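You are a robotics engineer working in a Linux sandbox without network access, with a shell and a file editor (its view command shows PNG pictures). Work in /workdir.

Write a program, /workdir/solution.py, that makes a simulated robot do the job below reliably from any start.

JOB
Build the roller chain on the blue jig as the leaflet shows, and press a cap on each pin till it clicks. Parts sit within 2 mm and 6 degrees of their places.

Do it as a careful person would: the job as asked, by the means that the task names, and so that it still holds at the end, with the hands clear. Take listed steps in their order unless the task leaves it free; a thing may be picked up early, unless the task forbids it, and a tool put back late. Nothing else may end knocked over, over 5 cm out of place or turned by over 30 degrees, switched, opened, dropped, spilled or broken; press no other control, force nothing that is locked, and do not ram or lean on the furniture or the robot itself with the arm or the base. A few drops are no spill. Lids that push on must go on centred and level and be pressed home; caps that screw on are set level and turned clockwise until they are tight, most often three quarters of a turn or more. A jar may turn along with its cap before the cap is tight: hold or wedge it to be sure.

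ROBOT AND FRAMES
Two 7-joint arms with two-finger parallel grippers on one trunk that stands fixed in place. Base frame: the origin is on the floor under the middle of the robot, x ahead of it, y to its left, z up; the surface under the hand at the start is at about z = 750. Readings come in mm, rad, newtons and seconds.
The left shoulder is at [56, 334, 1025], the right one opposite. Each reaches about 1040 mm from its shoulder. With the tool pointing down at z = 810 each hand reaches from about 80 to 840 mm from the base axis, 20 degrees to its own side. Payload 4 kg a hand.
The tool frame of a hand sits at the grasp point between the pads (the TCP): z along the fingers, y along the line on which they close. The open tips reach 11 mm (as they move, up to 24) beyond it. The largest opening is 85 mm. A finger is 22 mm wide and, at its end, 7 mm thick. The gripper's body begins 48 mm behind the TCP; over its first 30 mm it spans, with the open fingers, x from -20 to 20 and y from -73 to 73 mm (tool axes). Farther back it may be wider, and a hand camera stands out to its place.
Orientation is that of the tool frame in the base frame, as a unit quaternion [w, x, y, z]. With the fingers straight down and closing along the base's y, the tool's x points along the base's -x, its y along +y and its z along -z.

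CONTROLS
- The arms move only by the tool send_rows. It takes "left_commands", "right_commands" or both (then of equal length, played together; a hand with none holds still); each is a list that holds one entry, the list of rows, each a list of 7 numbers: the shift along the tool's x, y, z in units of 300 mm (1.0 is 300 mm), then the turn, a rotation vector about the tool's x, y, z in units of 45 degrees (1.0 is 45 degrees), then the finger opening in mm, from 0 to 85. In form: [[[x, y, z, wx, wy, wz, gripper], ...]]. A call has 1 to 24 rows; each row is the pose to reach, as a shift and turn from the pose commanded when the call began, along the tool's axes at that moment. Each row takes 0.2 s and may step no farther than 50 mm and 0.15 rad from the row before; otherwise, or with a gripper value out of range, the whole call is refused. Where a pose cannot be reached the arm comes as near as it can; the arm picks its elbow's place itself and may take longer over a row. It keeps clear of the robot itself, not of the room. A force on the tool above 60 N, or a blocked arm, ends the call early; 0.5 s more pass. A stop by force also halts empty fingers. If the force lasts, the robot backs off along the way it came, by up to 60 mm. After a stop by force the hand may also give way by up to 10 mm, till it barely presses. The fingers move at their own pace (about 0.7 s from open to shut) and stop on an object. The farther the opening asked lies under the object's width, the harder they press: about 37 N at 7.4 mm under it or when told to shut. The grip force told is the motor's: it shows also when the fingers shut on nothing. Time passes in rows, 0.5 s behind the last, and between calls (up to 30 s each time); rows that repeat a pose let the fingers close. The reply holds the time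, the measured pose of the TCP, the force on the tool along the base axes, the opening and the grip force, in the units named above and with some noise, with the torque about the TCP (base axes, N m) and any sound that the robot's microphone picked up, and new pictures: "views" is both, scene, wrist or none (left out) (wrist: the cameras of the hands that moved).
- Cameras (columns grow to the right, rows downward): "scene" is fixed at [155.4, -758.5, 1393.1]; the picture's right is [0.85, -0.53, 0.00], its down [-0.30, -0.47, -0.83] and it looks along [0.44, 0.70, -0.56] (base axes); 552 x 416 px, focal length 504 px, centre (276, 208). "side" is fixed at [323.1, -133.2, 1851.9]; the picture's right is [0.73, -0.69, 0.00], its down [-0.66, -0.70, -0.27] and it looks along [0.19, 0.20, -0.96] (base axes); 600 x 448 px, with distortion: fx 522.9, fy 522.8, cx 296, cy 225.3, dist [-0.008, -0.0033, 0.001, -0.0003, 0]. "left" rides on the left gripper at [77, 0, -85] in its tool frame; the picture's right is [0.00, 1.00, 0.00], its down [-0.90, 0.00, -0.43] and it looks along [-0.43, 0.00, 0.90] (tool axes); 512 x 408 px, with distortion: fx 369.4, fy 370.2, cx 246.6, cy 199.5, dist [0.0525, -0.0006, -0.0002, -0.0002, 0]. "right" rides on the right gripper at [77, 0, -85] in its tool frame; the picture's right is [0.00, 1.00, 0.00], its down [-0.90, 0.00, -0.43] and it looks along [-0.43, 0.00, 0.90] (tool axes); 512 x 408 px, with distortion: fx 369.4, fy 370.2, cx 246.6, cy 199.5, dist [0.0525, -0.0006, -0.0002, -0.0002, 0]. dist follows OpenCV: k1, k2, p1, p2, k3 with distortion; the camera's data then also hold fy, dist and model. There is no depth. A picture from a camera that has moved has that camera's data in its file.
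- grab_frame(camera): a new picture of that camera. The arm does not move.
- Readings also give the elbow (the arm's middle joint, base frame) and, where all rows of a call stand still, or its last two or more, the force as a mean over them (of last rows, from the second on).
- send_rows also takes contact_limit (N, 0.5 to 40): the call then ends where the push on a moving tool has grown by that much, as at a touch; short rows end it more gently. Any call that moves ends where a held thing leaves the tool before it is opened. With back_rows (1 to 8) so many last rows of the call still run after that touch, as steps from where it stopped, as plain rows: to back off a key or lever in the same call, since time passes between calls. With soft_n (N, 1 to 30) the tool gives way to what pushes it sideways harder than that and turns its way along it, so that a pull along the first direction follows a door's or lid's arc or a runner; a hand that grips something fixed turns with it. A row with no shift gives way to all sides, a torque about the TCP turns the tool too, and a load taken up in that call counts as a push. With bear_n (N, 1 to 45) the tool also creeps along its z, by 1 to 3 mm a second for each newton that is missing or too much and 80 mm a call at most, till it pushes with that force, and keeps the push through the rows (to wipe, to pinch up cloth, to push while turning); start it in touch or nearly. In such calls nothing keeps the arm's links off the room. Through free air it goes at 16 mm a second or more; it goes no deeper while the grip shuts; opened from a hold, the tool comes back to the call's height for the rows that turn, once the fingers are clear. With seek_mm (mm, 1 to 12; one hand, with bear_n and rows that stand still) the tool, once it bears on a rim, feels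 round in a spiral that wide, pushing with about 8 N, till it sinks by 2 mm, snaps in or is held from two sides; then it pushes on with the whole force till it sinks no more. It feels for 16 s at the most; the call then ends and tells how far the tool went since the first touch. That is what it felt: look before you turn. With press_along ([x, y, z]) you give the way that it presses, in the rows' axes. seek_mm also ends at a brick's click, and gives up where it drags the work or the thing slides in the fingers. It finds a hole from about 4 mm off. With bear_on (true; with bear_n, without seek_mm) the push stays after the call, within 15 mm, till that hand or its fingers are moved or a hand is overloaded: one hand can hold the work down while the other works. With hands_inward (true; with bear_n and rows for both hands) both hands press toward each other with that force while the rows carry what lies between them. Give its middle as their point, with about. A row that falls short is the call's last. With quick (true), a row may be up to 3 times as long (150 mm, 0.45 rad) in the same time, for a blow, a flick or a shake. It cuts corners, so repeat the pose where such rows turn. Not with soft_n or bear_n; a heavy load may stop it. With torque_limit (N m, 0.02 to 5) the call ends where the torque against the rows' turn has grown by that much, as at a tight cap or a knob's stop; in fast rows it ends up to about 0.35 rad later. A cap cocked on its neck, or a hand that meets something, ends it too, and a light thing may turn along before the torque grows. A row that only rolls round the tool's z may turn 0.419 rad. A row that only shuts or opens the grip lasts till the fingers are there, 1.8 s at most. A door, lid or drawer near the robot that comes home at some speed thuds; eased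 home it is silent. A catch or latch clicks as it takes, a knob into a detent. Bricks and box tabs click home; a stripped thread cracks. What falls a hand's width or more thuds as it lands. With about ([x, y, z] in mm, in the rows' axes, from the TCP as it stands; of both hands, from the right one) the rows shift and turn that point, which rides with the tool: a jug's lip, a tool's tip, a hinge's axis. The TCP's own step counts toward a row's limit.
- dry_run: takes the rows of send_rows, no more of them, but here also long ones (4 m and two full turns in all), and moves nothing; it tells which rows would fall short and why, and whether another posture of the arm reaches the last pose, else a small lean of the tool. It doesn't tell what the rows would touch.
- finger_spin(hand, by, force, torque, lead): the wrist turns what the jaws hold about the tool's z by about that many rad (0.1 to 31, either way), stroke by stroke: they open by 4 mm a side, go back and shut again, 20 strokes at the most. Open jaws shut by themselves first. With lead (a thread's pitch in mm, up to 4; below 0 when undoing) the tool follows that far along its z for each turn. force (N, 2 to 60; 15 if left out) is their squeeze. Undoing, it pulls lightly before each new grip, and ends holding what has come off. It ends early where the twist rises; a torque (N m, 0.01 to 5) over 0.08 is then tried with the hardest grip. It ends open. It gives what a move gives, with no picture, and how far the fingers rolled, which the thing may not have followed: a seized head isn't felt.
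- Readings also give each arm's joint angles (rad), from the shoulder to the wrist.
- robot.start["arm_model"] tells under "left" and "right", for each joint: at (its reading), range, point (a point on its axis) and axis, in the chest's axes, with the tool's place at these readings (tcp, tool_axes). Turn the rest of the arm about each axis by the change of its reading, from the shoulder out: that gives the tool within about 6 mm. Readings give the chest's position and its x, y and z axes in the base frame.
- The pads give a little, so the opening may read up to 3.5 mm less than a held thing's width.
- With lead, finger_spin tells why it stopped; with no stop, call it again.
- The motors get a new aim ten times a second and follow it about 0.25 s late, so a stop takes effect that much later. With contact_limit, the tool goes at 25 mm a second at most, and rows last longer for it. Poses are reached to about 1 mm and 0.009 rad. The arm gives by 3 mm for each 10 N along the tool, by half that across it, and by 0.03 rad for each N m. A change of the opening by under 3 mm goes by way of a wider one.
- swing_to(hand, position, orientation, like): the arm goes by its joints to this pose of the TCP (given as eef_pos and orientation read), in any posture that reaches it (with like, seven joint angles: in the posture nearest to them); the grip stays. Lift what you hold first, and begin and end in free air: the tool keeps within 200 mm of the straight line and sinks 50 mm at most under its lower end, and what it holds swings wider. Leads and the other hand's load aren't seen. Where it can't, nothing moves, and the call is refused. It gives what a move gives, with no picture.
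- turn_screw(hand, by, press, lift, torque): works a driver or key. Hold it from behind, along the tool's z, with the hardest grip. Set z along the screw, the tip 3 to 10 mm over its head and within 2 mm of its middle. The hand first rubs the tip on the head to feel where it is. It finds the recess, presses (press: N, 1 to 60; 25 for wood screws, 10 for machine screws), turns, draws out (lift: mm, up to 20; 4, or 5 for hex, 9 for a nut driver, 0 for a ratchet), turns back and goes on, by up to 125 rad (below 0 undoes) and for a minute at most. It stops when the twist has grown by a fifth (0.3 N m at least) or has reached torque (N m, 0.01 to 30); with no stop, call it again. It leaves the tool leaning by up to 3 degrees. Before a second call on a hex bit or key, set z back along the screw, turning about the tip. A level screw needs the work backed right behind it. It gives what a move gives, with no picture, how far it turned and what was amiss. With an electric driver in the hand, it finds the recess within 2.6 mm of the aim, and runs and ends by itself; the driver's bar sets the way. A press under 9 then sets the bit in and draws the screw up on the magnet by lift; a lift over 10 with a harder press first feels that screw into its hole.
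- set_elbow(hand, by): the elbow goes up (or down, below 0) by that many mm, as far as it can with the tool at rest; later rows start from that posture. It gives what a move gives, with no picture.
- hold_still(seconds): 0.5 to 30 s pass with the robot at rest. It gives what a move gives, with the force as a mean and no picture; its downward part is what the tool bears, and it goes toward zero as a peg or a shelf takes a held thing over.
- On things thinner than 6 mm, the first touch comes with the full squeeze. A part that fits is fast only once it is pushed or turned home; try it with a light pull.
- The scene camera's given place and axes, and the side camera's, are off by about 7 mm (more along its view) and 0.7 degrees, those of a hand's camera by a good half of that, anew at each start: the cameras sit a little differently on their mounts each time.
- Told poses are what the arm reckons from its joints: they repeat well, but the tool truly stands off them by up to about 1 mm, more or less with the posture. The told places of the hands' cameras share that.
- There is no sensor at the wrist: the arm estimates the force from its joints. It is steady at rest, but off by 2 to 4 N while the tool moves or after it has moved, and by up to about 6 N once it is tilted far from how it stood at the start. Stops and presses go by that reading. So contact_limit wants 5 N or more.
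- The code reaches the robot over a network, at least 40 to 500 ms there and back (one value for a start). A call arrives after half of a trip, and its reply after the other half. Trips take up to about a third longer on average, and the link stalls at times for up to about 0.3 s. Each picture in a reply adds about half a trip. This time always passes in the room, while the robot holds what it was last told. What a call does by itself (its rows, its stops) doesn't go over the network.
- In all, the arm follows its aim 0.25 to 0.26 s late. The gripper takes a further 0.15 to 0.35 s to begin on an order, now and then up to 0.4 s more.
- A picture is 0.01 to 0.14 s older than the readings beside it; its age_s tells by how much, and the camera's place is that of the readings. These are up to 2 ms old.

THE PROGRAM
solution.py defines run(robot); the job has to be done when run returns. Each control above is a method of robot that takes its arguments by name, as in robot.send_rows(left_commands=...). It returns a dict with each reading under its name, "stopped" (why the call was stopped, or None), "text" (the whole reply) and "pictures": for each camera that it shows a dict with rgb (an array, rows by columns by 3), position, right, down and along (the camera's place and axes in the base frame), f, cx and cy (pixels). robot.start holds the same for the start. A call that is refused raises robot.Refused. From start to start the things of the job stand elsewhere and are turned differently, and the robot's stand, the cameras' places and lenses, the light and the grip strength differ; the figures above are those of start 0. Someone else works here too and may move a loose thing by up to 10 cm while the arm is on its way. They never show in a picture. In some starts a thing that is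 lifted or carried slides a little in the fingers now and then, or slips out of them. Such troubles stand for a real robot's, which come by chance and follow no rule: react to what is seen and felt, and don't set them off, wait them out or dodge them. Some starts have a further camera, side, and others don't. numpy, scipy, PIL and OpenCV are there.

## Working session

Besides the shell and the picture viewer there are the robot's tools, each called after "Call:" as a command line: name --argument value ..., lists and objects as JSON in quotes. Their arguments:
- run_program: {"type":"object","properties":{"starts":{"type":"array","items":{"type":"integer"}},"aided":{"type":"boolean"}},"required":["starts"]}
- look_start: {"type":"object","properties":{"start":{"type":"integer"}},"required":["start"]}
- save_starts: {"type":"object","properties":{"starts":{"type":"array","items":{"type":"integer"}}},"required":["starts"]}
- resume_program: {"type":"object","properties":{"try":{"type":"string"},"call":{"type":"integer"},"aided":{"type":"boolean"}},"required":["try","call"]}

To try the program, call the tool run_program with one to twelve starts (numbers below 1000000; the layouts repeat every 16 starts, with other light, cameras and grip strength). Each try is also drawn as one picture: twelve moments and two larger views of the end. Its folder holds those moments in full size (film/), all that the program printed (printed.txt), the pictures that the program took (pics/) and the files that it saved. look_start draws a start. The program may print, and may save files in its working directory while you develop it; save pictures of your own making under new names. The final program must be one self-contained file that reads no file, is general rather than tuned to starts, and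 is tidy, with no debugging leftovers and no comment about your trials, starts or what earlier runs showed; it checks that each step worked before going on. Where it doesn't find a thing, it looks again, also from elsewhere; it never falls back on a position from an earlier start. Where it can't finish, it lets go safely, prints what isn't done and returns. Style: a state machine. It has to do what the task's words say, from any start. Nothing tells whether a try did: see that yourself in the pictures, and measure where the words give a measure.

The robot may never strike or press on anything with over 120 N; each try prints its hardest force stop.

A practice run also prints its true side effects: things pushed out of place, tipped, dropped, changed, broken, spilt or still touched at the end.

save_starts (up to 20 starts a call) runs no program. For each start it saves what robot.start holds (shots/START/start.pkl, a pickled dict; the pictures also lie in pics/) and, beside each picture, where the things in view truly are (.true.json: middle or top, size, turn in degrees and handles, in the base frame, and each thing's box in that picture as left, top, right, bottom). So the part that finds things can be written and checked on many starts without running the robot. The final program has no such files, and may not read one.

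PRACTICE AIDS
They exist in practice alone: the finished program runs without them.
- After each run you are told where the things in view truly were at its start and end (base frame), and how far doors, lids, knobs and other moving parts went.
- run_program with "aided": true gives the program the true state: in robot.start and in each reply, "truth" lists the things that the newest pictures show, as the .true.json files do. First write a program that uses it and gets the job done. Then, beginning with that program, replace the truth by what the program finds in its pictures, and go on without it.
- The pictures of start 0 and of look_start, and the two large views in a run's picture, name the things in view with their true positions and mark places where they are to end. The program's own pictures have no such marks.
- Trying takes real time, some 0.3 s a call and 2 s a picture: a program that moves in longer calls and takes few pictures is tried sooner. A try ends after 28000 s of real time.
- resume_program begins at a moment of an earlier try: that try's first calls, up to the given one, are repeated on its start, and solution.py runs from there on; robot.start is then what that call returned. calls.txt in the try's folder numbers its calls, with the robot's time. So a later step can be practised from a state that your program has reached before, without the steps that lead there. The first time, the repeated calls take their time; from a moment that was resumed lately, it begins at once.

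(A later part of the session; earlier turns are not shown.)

```bash
cd /workdir; cat dev/src/a_geometry.py dev/src/b_shapes.py dev/src/c_view.py
```

```text
"""Builds the roller chain on the blue jig: pins, outer plates, roller links, outer plates, caps.

Lengths are in mm, angles in rad, and poses in the robot's base frame unless a name says otherwise.
"""
from collections import Counter, namedtuple
from contextlib import suppress
from copy import copy
from functools import cached_property, lru_cache
from itertools import combinations, product
from operator import itemgetter

import cv2
import numpy as np
from scipy.optimize import least_squares
from scipy.spatial import ConvexHull
from scipy.spatial.transform import Rotation

# ---------------------------------------------------------------- geometry

X, Y, Z = np.eye(3)
DEG = np.pi / 180
FINGERS_DOWN = np.diag([-1.0, 1.0, -1.0])


def norm(vector):
    return float(np.sqrt(np.dot(vector, vector)))


def unit(vectors):
    return vectors / (np.linalg.norm(vectors, axis=-1, keepdims=True) + 1e-12)


def cross(a, b):
    return np.array([a[1] * b[2] - a[2] * b[1], a[2] * b[0] - a[0] * b[2], a[0] * b[1] - a[1] * b[0]])


def wrap(angle):
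    return (angle + np.pi) % (2 * np.pi) - np.pi


def spin(rotvec):
    return cv2.Rodrigues(np.asarray(rotvec, float))[0]


def rotvec_of(rot):
    return Rotation.from_matrix(rot).as_rotvec()


def tool_rot(yaw, lean=0.0, roll=0.0):
    """A tool that points down, leant about its closing axis; a lean below 0 raises the camera."""
    return spin(yaw * Z) @ spin(-lean * Y) @ spin(roll * X) @ FINGERS_DOWN


def tool_angles(rot):
    """Yaw, lean and roll, as tool_rot takes them."""
    m = rot @ FINGERS_DOWN
    return np.array([np.arctan2(m[1, 0], m[0, 0]), np.arcsin(np.clip(m[2, 0], -1, 1)),
                     np.arctan2(m[2, 1], m[2, 2])])


class Pose:
    def __init__(self, pos=(0, 0, 0), rot=np.eye(3)):
        self.pos, self.rot = np.array(pos, float), rot

    def __matmul__(self, other):
        return Pose(self.pos + self.rot @ other.pos, self.rot @ other.rot)

    def __call__(self, points):
        return np.asarray(points) @ self.rot.T + self.pos

    def local(self, points):
        return (points - self.pos) @ self.rot

    def inverse(self):
        return Pose(-self.pos @ self.rot, self.rot.T)

    def raised(self, height):
        return Pose(self.pos + height * Z, self.rot)

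    def nudged(self, twist):
        """Shifted by the first three numbers and turned about its own origin by the last three."""
        return Pose(self.pos + twist[:3], spin(twist[3:]) @ self.rot)

    def twist_from(self, other):
        return np.r_[self.pos - other.pos, rotvec_of(self.rot @ other.rot.T)]


class Solids:
    """A body made of convex pieces, each given by its corners."""

    def __init__(self, pieces):
        self.pieces = [np.array(piece, float) for piece in pieces]
        faces = [np.unique(ConvexHull(piece).equations.round(5), axis=0) for piece in self.pieces]
        most = max(map(len, faces))
        self.faces = np.array([np.resize(face, (most, 4)) for face in faces])
        self.corners = np.concatenate(self.pieces)
        self.cores = np.concatenate([piece.mean(0) + share * (piece - piece.mean(0))
                                     for piece in self.pieces for share in (0.15, 0.5)])
        self.radius = np.linalg.norm(self.corners, axis=1).max()

    def depth(self, points):
        """How deep the deepest of the points lies in the body; below 0 where all are outside."""
        return -(self.faces[..., :3] @ points.T + self.faces[..., 3:]).max(1).min()

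    def blocks(self, points, eye):
        """Which of the points the body hides from the eye."""
        normals, offsets = self.faces[..., :3], self.faces[..., 3:]
        at_point = normals @ points.T + offsets
        slope = (normals @ eye)[..., None] + offsets - at_point
        crossing = -at_point / np.where(abs(slope) < 1e-9, 1e-9, slope)
        enter = np.where(slope < 0, crossing, 0).max(1)
        leave = np.where(slope < 0, 1, crossing).min(1)
        return (np.maximum(enter, 0) < np.minimum(leave, 1)).any(0)


def disc(x, low, high, radius):
    angles = np.arange(12) * np.pi / 6
    return [(x + radius * np.cos(a), radius * np.sin(a), z) for a in angles for z in (low, high)]


def box(xs, ys, zs):
    return list(product(xs, ys, zs))


# ---------------------------------------------------------------- what the parts look like

TABLE = 750.0
PITCH = 50.0
SPIKE_HEIGHT, POST_HEIGHT, RAIL_HEIGHT = 20.0, 32.0, 10.0


def circle(x, y, radius, count):
    angles = (np.arange(count) + 0.5) * 2 * np.pi / count
    outward = np.c_[np.cos(angles), np.sin(angles)]
    return [x, y] + radius * outward, outward


def rectangle(half_x, half_y, step, y=0.0):
    xs, ys = (np.linspace(-half, half, 2 * round(2 * half / step) + 1)[1::2] for half in (half_x, half_y))
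    sides = [(x, y + s * half_y, 0, s) for s in (1, -1) for x in xs]
    sides += [(s * half_x, y + along, s, 0) for s in (1, -1) for along in ys]
    return np.hsplit(np.array(sides), 2)


def side_plate():
    """The outline of a chain plate: two round ends and a waist."""
    ends, outward = circle(PITCH / 2, 0, 12.9, 26)
    keep = outward[:, 0] > -0.5
    x = np.linspace(-15, 15, 11)
    waist = np.c_[x, 9.9 + 0.004 * x ** 2], unit(np.c_[-0.008 * x, np.ones(len(x))])
    half = np.r_[ends[keep], waist[0]], np.r_[outward[keep], waist[1]]
    return np.r_[half[0], -half[0]], np.r_[half[1], -half[1]]


# How red, green and blue change across an edge, going away from the material.
ANY, LIGHTER, DARKER, REDDER = (0, 0, 0), (1, 1, 1), (-1, -1, -1), (1, 0, 0)
LESS_ORANGE, LESS_YELLOW = (-1, 0.5, 0.5), (-0.5, -0.5, 1)


def rim(outline, z, face, change=ANY, crease=0.0, hole=False):
    """The edge where a wall meets a flat face that looks up (1) or down (-1).

    Its weight is 1 against the background, and crease where both surfaces show.
    """
    points, outward = outline
    count = len(points)
    return (np.c_[points, np.full(count, z)], np.c_[outward, np.zeros(count)] * (-1 if hole else 1),
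            np.full(count, face), np.tile(change, (count, 1)), np.full(count, crease), np.full(count, hole))


class Shape:
    """A part: its rims, its round walls (x, from z, to z, radius, points a side, change) and its solid pieces."""

    def __init__(self, name, tint, rims, tubes, pieces):
        self.name, self.tint, self.tubes, self.solids = name, tint, tubes, Solids(pieces)
        self.points, self.walls, self.faces, self.changes, self.creases, self.holes = map(np.concatenate, zip(*rims))
        self.height = np.ptp(self.solids.corners[:, 2])

    def edges(self, eye):
        """The edges that show from eye: points, tangents, outward directions, colour changes and weights."""
        sight = eye - self.points
        face, wall = self.faces * sight[:, 2] > 0, (self.walls * sight).sum(1) > 0
        weights = np.where(face & wall, self.creases, np.where(self.holes, face, face | wall))
        lifted = self.faces[:, None] * Z
        parts = [(self.points, np.cross(Z, self.walls), np.where(face[:, None], self.walls, lifted),
                  self.changes * (self.holes | (face != wall))[:, None], weights,
                  self.points + 0.4 * (self.walls + lifted))]
        for x, low, high, radius, count, change in self.tubes:
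            spread = np.arccos(min(1.0, radius / np.hypot(eye[0] - x, eye[1])))
            angles = np.arctan2(eye[1], eye[0] - x) + np.repeat([spread, -spread], count)
            outward = np.c_[np.cos(angles), np.sin(angles), 0 * angles]
            points = x * X + radius * outward + np.outer(np.tile(np.linspace(low, high, count), 2), Z)
            parts.append((points, 0 * points + Z, outward, 0 * points + change, np.ones(2 * count),
                          points + 0.4 * outward))
        *columns, probes = map(np.concatenate, zip(*parts))
        shown = np.flatnonzero(columns[4] > 0)
        shown = shown[~self.solids.blocks(probes[shown], eye)]
        return [column[shown] for column in columns]


def plate_pieces(low, high):
    return [disc(-PITCH / 2, low, high, 12.9), disc(PITCH / 2, low, high, 12.9),
            box((-PITCH / 2, PITCH / 2), (-9.8, 9.8), (low, high))]


ENDS = (-PITCH / 2, PITCH / 2)
SPIKES = PITCH * np.array([-1.5, -0.5, 0.5, 1.5])
POSTS = PITCH * np.array([-2.5, 2.5])
STAND_SPIKES = 45 * np.array([-1.5, -0.5, 0.5, 1.5])

PIN = Shape(
    "pin", "steel",
    [rim(circle(0, 0, 5.4, 18), 23.9, 1, crease=0.5), rim(circle(0, 0, 2.45, 10), 24, 1, DARKER, 1, hole=True),
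     rim(circle(0, 0, 9.1, 24), -20, 1, LIGHTER), rim(circle(0, 0, 9.1, 24), -21, -1, LIGHTER),
     rim(circle(0, 0, 5.6, 12), -23.8, -1, crease=0.5), rim(circle(0, 0, 2.45, 10), -24, -1, DARKER, 1, hole=True)],
    [(0, -17, 19, 5.95, 7, LIGHTER)],
    [disc(0, -24, 24, 5.9), disc(0, -21, -20, 9)])
CAP = Shape(
    "cap", "orange",
    [rim(circle(0, 0, 9.4, 28), 5 * s, s, LESS_ORANGE, 0.6) for s in (1, -1)]
    + [rim(circle(0, 0, 2.45, 12), 5, 1, DARKER, 1, hole=True), rim(circle(0, 0, 6.4, 16), -5, -1, DARKER, 1, hole=True)],
    [(0, -3, 3, 9.3, 3, LESS_ORANGE)],
    [disc(0, -5, 5, 9.4)])
PLATE = Shape(
    "plate", "slate",
    [rim(side_plate(), 2 * s, s) for s in (1, -1)]
    + [rim(circle(x, 0, 6.75, 16), 2 * s, s, hole=True) for s in (1, -1) for x in ENDS],
    [], plate_pieces(-2, 2))
LINK = Shape(
    "link", "yellow",
    [rim(side_plate(), z * s, face * s, LESS_YELLOW) for s in (1, -1) for z, face in ((15.3, 1), (11.3, -1))]
    + [rim(circle(x, 0, 6.6, 16), 15.3 * s, s, DARKER, 1, hole=True) for s in (1, -1) for x in ENDS],
    [], plate_pieces(11.3, 15.3) + plate_pieces(-15.3, -11.3) + [disc(x, -11.3, 11.3, 11) for x in ENDS])
JIG = Shape(
    "jig", "blue",
    [rim(rectangle(164.8, 34.7, 5.5), z, face, REDDER) for z, face in ((-0.3, 1), (-10.8, -1))]
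    + [rim(circle(x, 0, 10.9, 24), 9, 1, crease=1) for x in POSTS]
    + [rim(circle(x, y, 4.15, 8), 3.4, 1, crease=1) for x in (-153, 153) for y in (-24, 24)],
    [(x, 2, 14, 2.2, 5, ANY) for x in SPIKES],
    [box((-164.5, 164.5), (-34.5, 34.5), (-12, 0))] + [disc(x, 0, SPIKE_HEIGHT, 2.2) for x in SPIKES]
    + [disc(x, 0, z, radius) for x in POSTS for z, radius in ((9, 10.9), (POST_HEIGHT, 5.8))])
STAND = Shape(
    "pin stand", "wood",
    [rim(rectangle(95, 25, 6), z, face, LESS_ORANGE, 0.5) for z, face in ((0, 1), (-14, -1))],
    [(x, 2, 10, 2, 3, ANY) for x in STAND_SPIKES],
    [box((-95, 95), (-25, 25), (-14, 0))] + [disc(x, 0, 12, 2) for x in STAND_SPIKES])
REST = Shape(
    "plate rest", "wood",
    [rim(rectangle(100, 30, 6), z, face, LESS_ORANGE, 0.5) for z, face in ((0, 1), (-8, -1))]
    + [rim(rectangle(100, 3, 6, y), RAIL_HEIGHT, 1, crease=1) for y in (-16, 16)],
    [], [box((-100, 100), (-30, 30), (-8, 0))] + [box((-100, 100), (y - 3, y + 3), (0, RAIL_HEIGHT)) for y in (-16, 16)])


class Thing:
    def __init__(self, shape, pose):
        self.shape, self.pose, self.credit = shape, pose, None


# ---------------------------------------------------------------- what the gripper looks like

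def tip_reach(opening):
    """How far the finger tips stand beyond the TCP: they swing on 57.5 mm links."""
    return np.sqrt(57.5 ** 2 - (opening / 2 - 5.7) ** 2) - 33


@lru_cache(maxsize=None)
def finger_solids(opening):
    """Both fingers in the tool frame: the pads, the links behind them and the knuckles."""
    inner, tip = opening / 2, tip_reach(opening)
    pad = box((-11, 11), (0, 7.5), (-38, -4)) + box((-7.5, 7.5), (0, 7.5), [0])
    follower = box((-8, 8), (5, 10.5), [-9]) + box((-9, 9), (5, 14), [-20]) + box((-9, 9), (5, 20), [-50])
    knuckle = box((-20, 20), (1, 17), (-38, -46)) + box((-20, 20), (6 - inner, 28 - inner), [-75 - tip])
    driver = box((-12, 12), (6, 30), (-36, -46)) + box((-12, 12), (20 - inner, 72 - inner), [-62 - tip])
    return Solids([(np.array(piece) + [0, inner, tip]) * [1, side, 1]
                   for piece in (pad, follower, knuckle, driver) for side in (1, -1)])


# ---------------------------------------------------------------- pictures, and fitting shapes to them

class View:
    """A picture from a hand's camera, with the hand as it stood, the camera's mount and its colour for the table."""

    def __init__(self, picture, tool, opening, mount, grey):
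        self.picture, self.tool, self.opening, self.grey = picture, tool, opening, grey
        self.rgb, self.camera, self.fingers = picture["rgb"], tool @ mount, finger_solids(round(opening))
        self.focal = np.array([picture["f"], picture.get("fy", picture["f"])])
        self.centre = np.array([picture["cx"], picture["cy"]])
        self.distortion = np.array(picture.get("dist", np.zeros(5)), float)
        self.size = np.array(self.rgb.shape[1::-1])

    def project(self, points):
        local = self.camera.local(points)
        flat = np.clip(local[..., :2] / np.maximum(local[..., 2:], 1.0), -3, 3)
        x, y = flat[..., 0], flat[..., 1]
        r2 = np.minimum(x * x + y * y, 1.0)
        k1, k2, p1, p2, k3 = self.distortion
        radial = 1 + r2 * (k1 + r2 * (k2 + r2 * k3))
        return self.centre + self.focal * np.stack([x * radial + 2 * p1 * x * y + p2 * (r2 + 2 * x * x),
                                                    y * radial + 2 * p2 * x * y + p1 * (r2 + 2 * y * y)], -1)

    def locate(self, pixels, height):
        """Where the rays through these pixels come down to that height."""
        matrix = np.r_[np.c_[np.diag(self.focal), self.centre], [Z]]
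        flat = cv2.undistortPoints(np.array(pixels, float).reshape(-1, 1, 2), matrix, self.distortion)[:, 0]
        rays = np.c_[flat, np.ones(len(flat))] @ self.camera.rot.T
        return self.camera.pos + rays * ((height - self.camera.pos[2]) / np.minimum(rays[:, 2:], -0.05))

    def shows(self, pixels, margin=3):
        return ((pixels > margin) & (pixels < self.size - 1 - margin)).all(-1)

    def scale(self, point):
        """Pixels to a mm at that point."""
        return self.focal[0] / max(self.camera.local(point)[2], 30.0)

    def outline_mask(self, solids, pose, grow=0):
        mask = np.zeros(self.rgb.shape[:2], np.uint8)
        for piece in solids.pieces:
            hull = cv2.convexHull(self.project(pose(piece)).round().astype(np.int32))
            cv2.fillConvexPoly(mask, hull, 1)
            if grow:
                cv2.polylines(mask, [hull], True, 1, 2 * grow)
        return mask > 0

    @cached_property
    def finger_mask(self):
        return self.outline_mask(self.fingers, self.tool, 3)

    @cached_property
    def tone(self):
        """The smoothed picture's colours as multiples of the table's."""
        return cv2.GaussianBlur(self.rgb / np.float32(self.grey), (0, 0), 0.7)

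    @cached_property
    def light(self):
        """The picture with its shadows lifted, for finding edges."""
        return 100 * (self.tone + 0.04) ** 0.6

    @cached_property
    def slopes(self):
        """How strongly the picture changes along each of eight directions."""
        dx, dy = (cv2.Sobel(self.light, -1, *order, scale=0.125) for order in ((1, 0), (0, 1)))
        return np.array([np.linalg.norm(dx * np.float32(np.cos(a)) + dy * np.float32(np.sin(a)), axis=2)
                         for a in np.arange(8) * np.pi / 8])

    @cached_property
    def tints(self):
        """Masks of the colours that tell the things apart."""
        red, green, blue = cv2.split(np.log(cv2.GaussianBlur(self.tone, (0, 0), 1.0) + 0.03))
        warm, yellow = red - green, green - blue
        glare = (self.rgb[..., 0] > 242) & (warm + yellow > 0.1)
        masks = {"blue": warm + yellow < -0.32,
                 "orange": (warm > 0.45) & (yellow > 0.1) | glare & (warm > 0.15),
                 "yellow": ((yellow > 0.3) | glare) & (yellow > 1.95 * warm),
                 "wood": (warm > 0.17) & (warm < 0.45) & (yellow > 0.7 * warm) & (yellow < 1.8 * warm),
                 "slate": (abs(warm) < 0.15) & (yellow > -0.3) & (yellow + 0.15 * green < -0.08),
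                 "steel": cv2.dilate(self.slopes.max(0), np.ones((7, 7))) > 5,
                 "table": (abs(warm) < 0.1) & (abs(yellow) < 0.12) & (green > -1.0) & (green < 0.35)}
        return {name: mask & ~self.finger_mask for name, mask in masks.items()}


def round_kernel(radius):
    return cv2.getStructuringElement(cv2.MORPH_ELLIPSE, (2 * round(radius) + 1,) * 2)


def sample(image, pixels):
    flat = pixels.reshape(len(pixels), -1, 2).astype(np.float32)
    values = cv2.remap(image, flat, None, cv2.INTER_LINEAR, borderMode=cv2.BORDER_REPLICATE)
    return values.reshape(pixels.shape[:-1] + image.shape[2:])


class Outline:
    """The edges that a thing shows in a view, where neither the fingers nor other things hide them."""

    def __init__(self, view, thing, others=()):
        eye, pose = view.camera.pos, thing.pose
        points, tangents, normals, changes, weights = thing.shape.edges(pose.local(eye))
        points, tangents, normals = pose(points), tangents @ pose.rot.T, normals @ pose.rot.T
        pixels = view.project(points)
        along = unit(view.project(points + 0.2 * tangents) - pixels)
        across = along[:, ::-1] * [1, -1]
        across *= np.sign((across * (view.project(points + 0.2 * normals) - pixels)).sum(1, keepdims=True) + 1e-9)
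        probes = points + 0.3 * normals
        shown = view.shows(pixels) & ~view.fingers.blocks(view.tool.local(probes), view.tool.local(eye))
        sight = unit(pose.pos - eye)
        for other in others:
            offset = other.pose.pos - eye
            aside = norm(offset - sight * (offset @ sight))
            if other is not thing and aside < thing.shape.solids.radius + other.shape.solids.radius:
                shown &= ~other.shape.solids.blocks(other.pose.local(probes), other.pose.local(eye))
        self.view, self.share = view, weights[shown].sum() / (weights.sum() + 1e-9)
        self.points, self.pixels, self.along, self.across, self.changes, self.weights = (
            column[shown] for column in (points, pixels, along, across, changes, weights))

    def edge_offsets(self, window):
        """For each point: how many pixels outward the best edge within the window lies, and its strength."""
        steps = np.arange(-window - 1, window + 1.1, 0.5)
        grid = (self.pixels[:, None, None] + steps[:, None, None] * self.across[:, None, None]
                + np.array([-1.0, 0.0, 1.0])[:, None] * self.along[:, None, None])
        patch = sample(self.view.light, grid)
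        profile = patch.mean(2)
        change = profile[:, 2:] - profile[:, :-2]
        slope, expected = np.linalg.norm(change, axis=-1), (change[:, 1:-1] * self.changes[:, None]).sum(-1) >= 0
        askew = np.linalg.norm(patch[:, 2:-2, 2] - patch[:, 2:-2, 0], axis=-1) / 2
        before, here, after, steps = slope[:, :-2], slope[:, 1:-1], slope[:, 2:], steps[2:-2]
        strength = np.where(expected & (here >= before) & (here > after), np.maximum(here - askew, 0), 0)
        best = np.arange(len(here)), (np.sqrt(strength) * np.exp(-0.5 * (steps / window) ** 2)).argmax(1)
        vertex = 0.25 * (before - after) / np.minimum(before - 2 * here + after, -1e-6)
        return steps[best[1]] + np.clip(vertex[best], -0.25, 0.25), strength[best]

    def equations(self, origin, window):
        """How each edge point moves with a twist about origin, how far it should move, and its weight."""
        offsets, strength = self.edge_offsets(window)
        moved = self.view.project(self.points[:, None] + 0.1 * np.eye(3)) - self.pixels[:, None]
        shift = (moved * self.across[:, None]).sum(-1) / 0.1
        weights = self.weights * strength ** 2 / (strength ** 2 + 3.0 ** 2)
        return np.c_[shift, np.cross(self.points - origin, shift)], offsets, weights

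    def agreement(self):
        """From 0 to 1: how much of the outline lies on clear edges of the picture."""
        if len(self.points) < 8:
            return 0.0
        offsets, strength = self.edge_offsets(2)
        tolerance = 0.55 + 0.15 * self.view.scale(self.points.mean(0))
        votes = strength / (strength + 2.0) * np.exp(-0.5 * (offsets / tolerance) ** 2)
        return float(votes @ self.weights / self.weights.sum())


def stiffness(shifts, turns, axes=np.eye(3)):
    """The weight of a prior that allows these shifts (mm) and turns (degrees) along and about the axes."""
    frame = np.kron(np.eye(2), axes)
    return frame @ np.diag(np.r_[shifts, DEG * np.array(turns)] ** -2.0) @ frame.T


def fit(views, things, prior, windows, others=(), anchor=None):
    """Moves the things, as one body, onto the edges in the views. Returns the weight of the result."""
    anchor, weight = anchor or things[0].pose, prior
    for window in windows:
        body = things[0].pose
        outlines = [Outline(view, thing, [*things, *others]) for view in views for thing in things]
        rows = [outline.equations(body.pos, window) for outline in outlines if len(outline.points)]
        if not rows:
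            break
        jacobian, offsets, weights = map(np.concatenate, zip(*rows))
        drift, twist = body.twist_from(anchor), np.zeros(6)
        for spread in np.geomspace(window, 0.2 + 0.15 * window, 5):
            robust = weights / (1 + ((offsets - jacobian @ twist) / spread) ** 2) / 0.7 ** 2
            weight = (jacobian.T * robust) @ jacobian + prior
            twist = np.linalg.solve(weight, (jacobian.T * robust) @ offsets - prior @ drift)
        change = body.nudged(twist) @ body.inverse()
        for thing in things:
            thing.pose = change @ thing.pose
    return weight


# ---------------------------------------------------------------- the jig, and calibrating the cameras on it

def table_grey(views):
    """A camera's colour for the table, from where its views show the table in front of the robot."""
    spots = np.array(box(np.arange(300, 650, 7.0), np.arange(-350, 350, 7.0), [TABLE]))
    colours = []
    for view in views:
        pixels = view.project(spots)
        columns, rows = pixels[view.shows(pixels)].astype(int).T
        colours.append(view.rgb[rows, columns][~view.finger_mask[rows, columns]])
    return np.maximum(np.median(np.concatenate(colours), axis=0), 1)


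def patches(views, shape):
    """Poses for a board of this shape: the patches of its colour and size in the views."""
    length, width = np.ptp(shape.solids.corners[:, :2], axis=0)
    votes = np.zeros((550, 800), np.uint8)
    for view in views:
        mask = cv2.morphologyEx(view.tints[shape.tint].astype(np.uint8), cv2.MORPH_OPEN, np.ones((5, 5)))
        if mask.any():
            cells = (view.locate(np.argwhere(mask)[:, ::-1], TABLE + 10)[:, :2] / 2 + [0, 400]).astype(int)
            votes[tuple(cells[((cells >= 0) & (cells < votes.shape)).all(1)].T)] = 1
    count, labels = cv2.connectedComponents(cv2.dilate(votes, round_kernel(10)))
    for label in range(1, count):
        cells = np.argwhere((labels == label) & (votes > 0))
        middle, sides, angle = cv2.minAreaRect((cells * 2 - [-1, 799]).astype(np.float32))
        if -45 < max(sides) - length < 50 and -20 < min(sides) - width < 40:
            yaw = (angle * DEG + (sides[0] < sides[1]) * np.pi / 2) % np.pi
            yield Pose([*middle, TABLE - shape.solids.corners[:, 2].min()], spin(yaw * Z))


def sight_jig(view, guess):
    """The jig's pose in the camera's frame and the weight of that measure, or None where it shows badly."""
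    jig = Thing(JIG, guess)
    if Outline(view, jig).share < 0.3:
        return None
    patch = copy(view)
    patch.light = cv2.GaussianBlur(view.tints["blue"] * np.float32(-50), (0, 0), 1.5)[..., None].repeat(3, 2)
    fit([patch], [jig], stiffness([10, 10, 10], [0.5, 0.5, 2]), (30, 20, 10, 5))
    weight = fit([view], [jig], stiffness([10, 10, 10], [1, 1, 2]), (4, 3, 2, 2))
    if Outline(view, jig).agreement() < 0.45:
        return None
    arm_error = np.linalg.inv(stiffness([0.7, 0.7, 0.7], [0.12, 0.12, 0.12]))
    return view.camera.inverse() @ jig.pose, np.linalg.cholesky(np.linalg.inv(np.linalg.inv(weight) + arm_error)).T


def calibrate(views_by_hand, mounts, guess):
    """The cameras' true mounts and the jig's pose, which together explain all views of the jig."""
    sightings = [(hand, view.tool, *seen) for hand, views in enumerate(views_by_hand) for view in views
                 for seen in [sight_jig(view, guess)] if seen]
    looseness = np.r_[np.tile([5, 5, 8, 0.01, 0.01, 0.01], 2), 50, 50, 0.2]

    def unpack(x):
        return ([mount @ Pose().nudged(x[6 * k:6 * k + 6]) for k, mount in enumerate(mounts)],
                guess.nudged(np.r_[x[12:14], 0, 0, 0, x[14]]))

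    def residuals(x):
        cameras, pose = unpack(x)
        return np.concatenate([root @ (tool @ cameras[hand] @ seen).twist_from(pose)
                               for hand, tool, seen, root in sightings] + [x / looseness])

    solution = least_squares(residuals, np.zeros(15), x_scale=looseness, loss="soft_l1", f_scale=2)
    return *unpack(solution.x), [sum(hand == k for hand, *_ in sightings) for k in range(2)]
```

```bash
cd /workdir; cat dev/src/d_scene.py dev/src/e_hand.py
```

```text
# ---------------------------------------------------------------- finding the loose parts

def resting(tilt, height, yaws=(0,)):
    """Ways to lie on a surface at height 0: tilted about the part's own x by so many degrees, at these yaws."""
    return [Pose(height * Z, spin(yaw * DEG * Z) @ spin(tilt * DEG * X)) for yaw in yaws]


HALF_TURN, FULL_TURN = np.arange(0, 180, 6), np.arange(0, 360, 10)
RESTS = {LINK: [resting(0, 15.3, HALF_TURN), resting(90, 12.9, HALF_TURN)],
         CAP: [resting(0, 5), resting(180, 5), resting(90, 9.4, FULL_TURN[::2])],
         PLATE: [resting(0, 2, HALF_TURN)],
         PIN: [resting(0, 24), resting(180, 24), resting(93, 7, FULL_TURN)]}
TINT_REACH = {LINK: 12, CAP: 3, PLATE: 2, PIN: 5}
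TINT_SHARE = {LINK: 0.12, CAP: 0.5, PLATE: 0.35, PIN: 0.3}
SURE, LIKELY = 0.56, 0.42


def matches(view, shape, rests, seeds, supports):
    """Scored poses, centred on seed pixels, in which the shape's outline falls on edges of the view."""
    tolerance = round_kernel(1.3 * view.scale(view.locate(view.centre, TABLE)[0]))
    strength = np.maximum(view.slopes - 1.5 * np.roll(view.slopes, 4, axis=0) - 0.7, 0)
    votes = np.array([np.where(view.finger_mask, 0.4, cv2.dilate(layer / (layer + 2), tolerance)) for layer in strength])
    votes = np.pad(votes, ((0, 0), (1, 1), (1, 1)), constant_values=0.4)
    seeds = 2 * np.argwhere(seeds[::2, ::2])[:, ::-1]
    tiles = seeds // 48 @ [1, 100]
    for tile in np.unique(tiles):
        pixels = seeds[tiles == tile]
        middle = pixels.mean(0)
        for level, poses in product(supports(view, pixels), rests):
            scored = []
            for rest in poses:
                pose = Pose(view.locate(middle, level + rest.pos[2])[0], rest.rot)
                points, tangents, _, _, weights = shape.edges(pose.local(view.camera.pos))
                outline = view.project(pose(points))
                along = view.project(pose(points + 0.2 * tangents)) - outline
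                layers = (np.round(np.arctan2(along[:, 1], along[:, 0]) * 8 / np.pi).astype(int) + 4) % 8
                spots = np.clip(pixels[:, None] + np.round(outline - middle).astype(int) + 1, 0, view.size + 1)
                scores = votes[layers, spots[..., 1], spots[..., 0]] @ weights / (weights.sum() + 1e-9)
                scored.append((scores.max(), pixels[scores > scores.max() - 0.005].mean(0), pose))
            score, pixel, pose = max(scored, key=itemgetter(0))
            yield score, Pose(view.locate(pixel, pose.pos[2])[0], pose.rot)


def lies_down(thing):
    return abs(thing.pose.rot[2, 2]) < 0.6


def streak(view, pose):
    """From 0 to 1: how clearly a lying pin shows the bright streak that runs along its shaft."""
    axis = pose.rot[:, 2]
    aside = unit(np.cross(axis, view.camera.pos - pose.pos))
    pixels = view.project(pose.pos + np.arange(-12, 19, 2.0)[:, None, None] * axis + np.arange(-7, 7.1, 0.5)[:, None] * aside)
    patch = sample(view.light, pixels[view.shows(pixels).all(1) | (np.arange(len(pixels)) == 8)]).mean(-1)
    profile = patch.mean(0)
    ridge = profile.max() - max(profile[:profile.argmax() + 1].min(), profile[profile.argmax():].min())
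    return ridge / (ridge + 10) * profile.var() / (patch.var(1).mean() + 1)


def credit(thing, views, others):
    """How well the views bear the thing out, from 0 to 1, or None where none shows enough of it."""
    marks, weights = [], []
    for view in views:
        share, seen = Outline(view, thing, others).share, copy(thing)
        if share > 0.55:
            fit([view], [seen], stiffness([1, 1, 0.1], [0.1, 0.1, 0.1]), (3, 2) if len(views) > 1 else (), others)
            inside = view.outline_mask(seen.shape.solids, seen.pose) & ~view.finger_mask
            tinted = view.tints[seen.shape.tint][inside].sum() / (inside.sum() + 1)
            mark = Outline(view, seen, others).agreement() * min(1.0, tinted / TINT_SHARE[seen.shape])
            if seen.shape is PIN and lies_down(seen):
                beyond = max(streak(view, seen.pose @ Pose(way * Z)) for way in (-42, 38))
                mark *= 0.9 + 0.6 * (streak(view, seen.pose) - beyond)
            marks.append(mark)
            weights.append((share * view.scale(seen.pose.pos)) ** 2)
    return np.average(marks, weights=weights) if marks else None


def refined(thing, views, others):
    """A copy of a loose part, fitted to the views: as it rests, or tilted where it may lean on something."""
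    views = [view for view in views if view.shows(view.project(thing.pose.pos), -20)]
    level = Thing(thing.shape, thing.pose)
    fit(views, [level], stiffness([4, 4, 0.3], [0.3, 0.3, 5]), (5, 3, 2, 2), others)
    if level.shape is PIN and lies_down(level) and views:
        clip = level.pose @ Pose(-20 * Z)
        swung = [clip.nudged(np.r_[0, 0, 0, angle * DEG * Z]) @ Pose(20 * Z) for angle in range(-12, 13)]
        level.pose = max(swung, key=lambda pose: sum(streak(view, pose) for view in views))
        fit(views, [level], stiffness([1, 1, 0.2], [0.1, 0.1, 0.1]), (2, 2), others)
    level.credit = credit(level, views, others)
    corners = level.pose(level.shape.solids.corners)
    beside = any(other.shape.solids.depth(other.pose.local(corners)) > -10 for other in others)
    if level.credit is None or not 0.25 < level.credit < 0.65 or not beside:
        return level
    tilted = Thing(thing.shape, level.pose)
    fit(views, [tilted], stiffness([4, 4, 4], [8, 8, 5]), (6, 5, 4, 3, 2, 2), others)
    tilted.credit = credit(tilted, views, others)
    sunk = tilted.pose(tilted.shape.solids.corners)[:, 2].min() < TABLE - 3
    return tilted if (tilted.credit or 0) > level.credit + 0.08 and not sunk else level


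def overlap(thing, other):
    """Whether the two would stand in each other."""
    if norm(thing.pose.pos - other.pose.pos) > thing.shape.solids.radius + other.shape.solids.radius:
        return False
    return any(b.shape.solids.depth(b.pose.local(a.pose(a.shape.solids.cores))) > 0.5
               for a, b in ((thing, other), (other, thing)))


class Relief:
    """How high things stand over each square mm of the table."""
    CORNER, CELLS = np.array([0, -900]), (1200, 1800)

    def __init__(self, heights=None):
        self.heights = np.full(self.CELLS, TABLE, np.float32) if heights is None else heights

    @classmethod
    def cells(cls, points):
        spots = np.clip(points[..., :2] - cls.CORNER, 0, np.subtract(cls.CELLS, 1)).round().astype(np.int32)
        return spots[..., 0], spots[..., 1]

    def at(self, points):
        return self.heights[self.cells(points)]

    def with_things(self, things):
        drawn = np.zeros_like(self.heights)
        pieces = [thing.pose(piece) for thing in things for piece in thing.shape.solids.pieces]
        for corners in sorted(pieces, key=lambda corners: corners[:, 2].max()):
            cv2.fillConvexPoly(drawn, cv2.convexHull(np.stack(self.cells(corners)[::-1], -1)), corners[:, 2].max())
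        return Relief(np.maximum(self.heights, drawn))

    def widened(self, margin):
        return Relief(cv2.dilate(self.heights, round_kernel(margin)))


def surroundings(views, fixtures):
    """The relief of what no view shows to be table: clutter rises from its sides, the leaflet from its foot."""
    rows, columns = np.mgrid[:Relief.CELLS[0]:3, :Relief.CELLS[1]:3]
    spots = np.stack([rows + Relief.CORNER[0] + 1, columns + Relief.CORNER[1] + 1, 0 * rows + TABLE], -1)
    free = (spots[..., 0] < 300) | (Relief().with_things(fixtures).widened(20).at(spots) > TABLE)
    paper = np.zeros_like(free)
    for view in views:
        smooth = view.tints["table"] & (cv2.GaussianBlur(view.slopes.max(0), (0, 0), 1) < 2.5)
        _, labels, sizes, _ = cv2.connectedComponentsWithStats(smooth.astype(np.uint8), connectivity=4)
        table = cv2.dilate((smooth & (sizes[labels, cv2.CC_STAT_AREA] > 5000)).astype(np.uint8), round_kernel(2))
        pixels = view.project(spots)
        free |= view.shows(pixels) & (sample(table, pixels) > 0) & (spots[..., 0] < 1000)
        paper |= view.shows(pixels) & (sample(view.tone, pixels).min(-1) > 1.2)
    bulky = cv2.morphologyEx((~free).astype(np.uint8), cv2.MORPH_OPEN, round_kernel(12))
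    paper = cv2.morphologyEx(paper * bulky, cv2.MORPH_OPEN, round_kernel(4))
    clutter = np.minimum(7 * cv2.distanceTransform(bulky, cv2.DIST_L2, 5), 80)
    leaflet = np.minimum(7 * np.cumsum(bulky * (np.cumsum(paper, axis=0) > 0), axis=0), 290)
    return Relief(cv2.resize(np.float32(TABLE + np.maximum(clutter, leaflet)), Relief.CELLS[::-1]))


class Scene:
    """All that is known to be on the table."""

    def __init__(self, jig, views):
        self.jig, self.boards, self.loose, self.built = jig, [], [], {}
        for pose in patches(views, REST):
            boards = [Thing(shape, Pose([*pose.pos[:2], TABLE + top], pose.rot)) for shape, top in ((STAND, 14), (REST, 8))]
            for board in boards:
                fit(views, [board], stiffness([5, 5, 0.3], [0.1, 0.1, 2]), (6, 5, 4, 3, 2))
            self.boards.append(max(boards, key=lambda board: sum(Outline(view, board).agreement() for view in views)))
        self.around = surroundings(views, [jig, *self.boards])

    def things(self, without=None):
        return [thing for thing in (self.jig, *self.boards, *self.built.values(), *self.loose) if thing is not without]

    def room(self, without=None):
        return Room(self.around.with_things(self.things(without)))

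    def supports(self, view, pixels):
        """The heights of the surfaces that a part seen at these pixels may lie on."""
        levels = set()
        for height in (5, 25, 40):
            spots = view.locate(pixels, TABLE + height)
            under = np.full(len(spots), TABLE)
            for board in (self.jig, *self.boards):
                over = (abs(board.pose.local(spots)[:, :2]) < board.shape.solids.corners[:, :2].max(0)).all(1)
                under[over] = board.pose.pos[2]
                if board.shape is REST and over.any():
                    levels.add(board.pose.pos[2] + RAIL_HEIGHT)
            levels.update(under.round())
        return levels

    def update(self, views):
        """Fits the known parts again, forgets those that have gone, and adds those that are new."""
        for thing in list(self.loose):
            again = refined(thing, views, self.things(thing))
            if again.credit is not None and again.credit < LIKELY:
                self.loose.remove(thing)
            elif again.credit is not None:
                thing.pose, thing.credit = again.pose, again.credit
        for shape in RESTS:
            self.discover(views, shape, RESTS[shape])

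    def discover(self, views, shape, rests):
        guesses = []
        for view in views:
            seeds = view.tints[shape.tint].copy()
            for thing in (*self.built.values(), *self.loose):
                seeds &= ~view.outline_mask(thing.shape.solids, thing.pose, 3)
            if shape is not PIN:
                seeds = cv2.morphologyEx(seeds.astype(np.uint8), cv2.MORPH_OPEN, round_kernel(2)) > 0
            reach = TINT_REACH[shape] * view.scale(view.locate(view.centre, TABLE)[0])
            seeds = (cv2.distanceTransform((~seeds).astype(np.uint8), cv2.DIST_L2, 3) < reach) & ~view.finger_mask
            if seeds.any():
                seeds[seeds] = self.around.at(view.locate(np.argwhere(seeds)[:, ::-1], TABLE + 30)) < TABLE + 15
                guesses += [(score, Thing(shape, pose), view)
                            for score, pose in matches(view, shape, rests, seeds, self.supports) if score > 0.5]
        found, known = [], self.things()
        for _, guess, view in sorted(guesses, key=itemgetter(0), reverse=True):
            rivals = [other for other in found if overlap(guess, other)]
            if len(rivals) < 6 and all((rival.credit or 0) < 0.68 for rival in rivals) and len(found) < 40:
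                if not any(overlap(guess, other) for other in known):
                    found.append(refined(guess, views, known))
        for thing in sorted(found, key=lambda thing: -(thing.credit or 0)):
            apart = self.around.at(thing.pose.pos + np.c_[circle(0, 0, 12, 8)[0], np.zeros(8)]).max() < TABLE + 10
            if (thing.credit or 0) > LIKELY and apart and not any(overlap(thing, other) for other in self.things()):
                self.loose.append(thing)


# ---------------------------------------------------------------- moving a hand

UPPER_ARM, FOREARM, WRIST_TO_TCP = 420.8, 314.4, 310.0
OPEN = 85


class Dropped(Exception):
    """The held part has left the fingers."""


class Blocked(Exception):
    """The hand did not get to where it was sent."""


def paced(poses, step):
    """Poses along the line through the given ones, each within a row's reach of the one before."""
    twists = [after.twist_from(before) for before, after in zip(poses, poses[1:])]
    lengths = np.cumsum([0] + [max(norm(twist[:3]) / step, norm(twist[3:]) / 0.125, 1e-6) for twist in twists])
    marks = np.interp(np.linspace(0, lengths[-1], int(np.ceil(lengths[-1])) + 1)[1:], lengths, range(len(poses)))
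    legs = np.minimum(marks.astype(int), len(twists) - 1)
    return [poses[leg].nudged((mark - leg) * twists[leg]) for mark, leg in zip(marks, legs)]


class Hand:
    def __init__(self, robot, name):
        self.robot, self.name, self.side = robot, name, 1 if name == "left" else -1
        first, second = robot.start["arm_model"][name]["point"][:2]
        self.shoulder = np.add(robot.start["chest position"], [first[0], first[1], second[2]])
        self.grip, self.held_width, self.clicked = OPEN, None, False
        self.read(robot.start)
        picture = robot.start["pictures"][name]
        axes = Rotation.from_matrix(np.transpose([picture["right"], picture["down"], picture["along"]])).as_matrix()
        self.mount, self.grey = self.pose.inverse() @ Pose(picture["position"], axes), np.ones(3)
        self.home = Pose([400, 470 * self.side, 1040], tool_rot(self.side * 120 * DEG))

    def read(self, reply):
        w, x, y, z = reply[f"{self.name}_orientation"]
        self.pose = Pose(reply[f"{self.name}_eef_pos"], Rotation.from_quat([x, y, z, w]).as_matrix())
        self.opening = max(reply[f"{self.name}_opening"], 0)
        self.joints, self.elbow = reply[f"{self.name}_joint angles"], reply[f"{self.name}_elbow"]
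        self.reply = reply
        self.clicked |= any(line.startswith("heard") and ("snap" in line or "click" in line)
                            for line in reply["text"].splitlines())
        if self.held_width and (self.opening < self.held_width - 6 or "left the tool" in (reply["stopped"] or "")):
            self.held_width = None
            raise Dropped

    def wrist(self, tool):
        return tool.pos - WRIST_TO_TCP * tool.rot[:, 2] - self.shoulder

    def posture(self, tool):
        """With the elbow up: the elbow's place, and the angles of the three wrist joints."""
        wrist = self.wrist(tool)
        way = unit(wrist)
        along = (UPPER_ARM ** 2 - FOREARM ** 2 + wrist @ wrist) / (2 * norm(wrist))
        elbow = along * way + np.sqrt(max(UPPER_ARM ** 2 - along ** 2, 1)) * unit(Z - way * way[2])
        forearm = unit(wrist - elbow)
        hinge, bend = cross(elbow, forearm), cross(forearm, tool.rot[:, 2])
        return elbow + self.shoulder, (np.arctan2(cross(hinge, bend) @ forearm, hinge @ bend),
                                       np.arccos(forearm @ tool.rot[:, 2]),
                                       self.side * np.arctan2(-bend @ tool.rot[:, 0], -bend @ tool.rot[:, 1]))

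    def strain(self, tool):
        """How awkward the pose is for this arm; infinite where it can't be reached."""
        span, lean = norm(self.wrist(tool)), np.arccos(np.clip(-tool.rot[2, 2], -1, 1))
        if not 340 < span < 705 or lean > 74 * DEG:
            return np.inf
        twist, bend, roll = self.posture(tool)[1]
        if abs(twist) > 2.1 or not 0.3 < bend < 1.85 or abs(roll) > 2.4:
            return np.inf
        return (lean / (15 * DEG)) ** 2 + (max(span - 640, 0) / 35) ** 2 + (roll / 1.8) ** 4 + (twist / 1.5) ** 2

    def send(self, poses, **options):
        """Moves through the poses, and tells whether the hand was stopped on the way."""
        for first in range(0, len(poses), 24):
            steps = [self.pose.inverse() @ pose for pose in poses[first:first + 24]]
            rows = [np.r_[step.pos / 300, rotvec_of(step.rot) / (45 * DEG), self.grip].tolist() for step in steps]
            self.read(self.robot.send_rows(**{f"{self.name}_commands": [rows]}, **options))
            if self.reply["stopped"] or first + 24 < len(poses) and self.misses(poses[first + 23], 4):
                return True
        return False

    def misses(self, goal, tolerance):
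        twist = goal.twist_from(self.pose)
        return norm(twist[:3]) > tolerance or norm(twist[3:]) > tolerance / 200

    def move(self, goal, step=20, **options):
        return self.send(paced([self.pose, goal], step), **options)

    def rise(self, height):
        goal = self.pose.raised(height)
        self.move(goal)
        if self.pose.pos[2] < goal.pos[2] - 3:
            self.move(goal)

    def lower(self, goal, force=7):
        """Moves slowly, as far as the first touch."""
        return self.move(goal, 5, contact_limit=force)

    def press(self, force, **options):
        self.send([self.pose] * 2, bear_n=force, press_along=(-Z @ self.pose.rot).tolist(), **options)

    def open(self, width):
        self.held_width = None
        if width != self.grip:
            self.grip = width
            self.send([self.pose])

    def view(self):
        return View(self.robot.grab_frame(camera=self.name)["pictures"][self.name],
                    self.pose, self.opening, self.mount, self.grey)

    def route(self, goal):
        """The way to the goal, within reach, turning in the direction that the last joint allows."""
        start = tool_angles(self.pose.rot)
        turn = wrap(tool_angles(goal.rot) - start)
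        swing = np.subtract(*(np.arctan2(wrist[1], wrist[0]) for wrist in map(self.wrist, (goal, self.pose))))
        roll = self.joints[6] - self.side * (turn[0] - swing)
        turn[0] -= self.side * 2 * np.pi * round((self.posture(goal)[1][2] - roll) / (2 * np.pi))
        poses = []
        for share in np.linspace(0, 1, 41):
            yaw, *tilts = start + share * turn
            upright = 1 - min(abs(turn[0]) / 2, 1) * np.sin(np.pi * share)
            pose = Pose(self.pose.pos + share * (goal.pos - self.pose.pos), tool_rot(yaw, *np.multiply(tilts, upright)))
            wrist = self.wrist(pose)
            pose.pos[:2] -= unit(wrist[:2]) * max(norm(wrist) - 712, 0) * np.sin(np.pi * share) ** 0.2
            poses.append(pose)
        return poses

    def travel(self, goal, room, load=np.zeros((0, 3))):
        """Goes up, across and down to the goal, with hand and load (points in the tool frame) clear of all things."""
        for _ in range(3):
            sag = self.posture(self.pose)[0][2] - self.elbow[2]
            if sag > 70:
                self.read(self.robot.set_elbow(hand=self.name, by=float(sag)))
            route = self.route(goal)
            cruise = max(pose.pos[2] + room.lack_in_passing(pose, self.opening, load) for pose in route)
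            across = [pose.raised(max(cruise - pose.pos[2], 0)) for pose in route]
            step = 30 if self.held_width else 44
            legs = [leg for leg in ([self.pose, across[0]], across, [across[-1], goal])
                    if norm(leg[0].twist_from(leg[-1]) * [1, 1, 1, 99, 99, 99]) > 0.5]
            self.send([pose for leg in legs for pose in paced(leg, step)])
            if not self.misses(goal, 6):
                return
        raise Blocked
```

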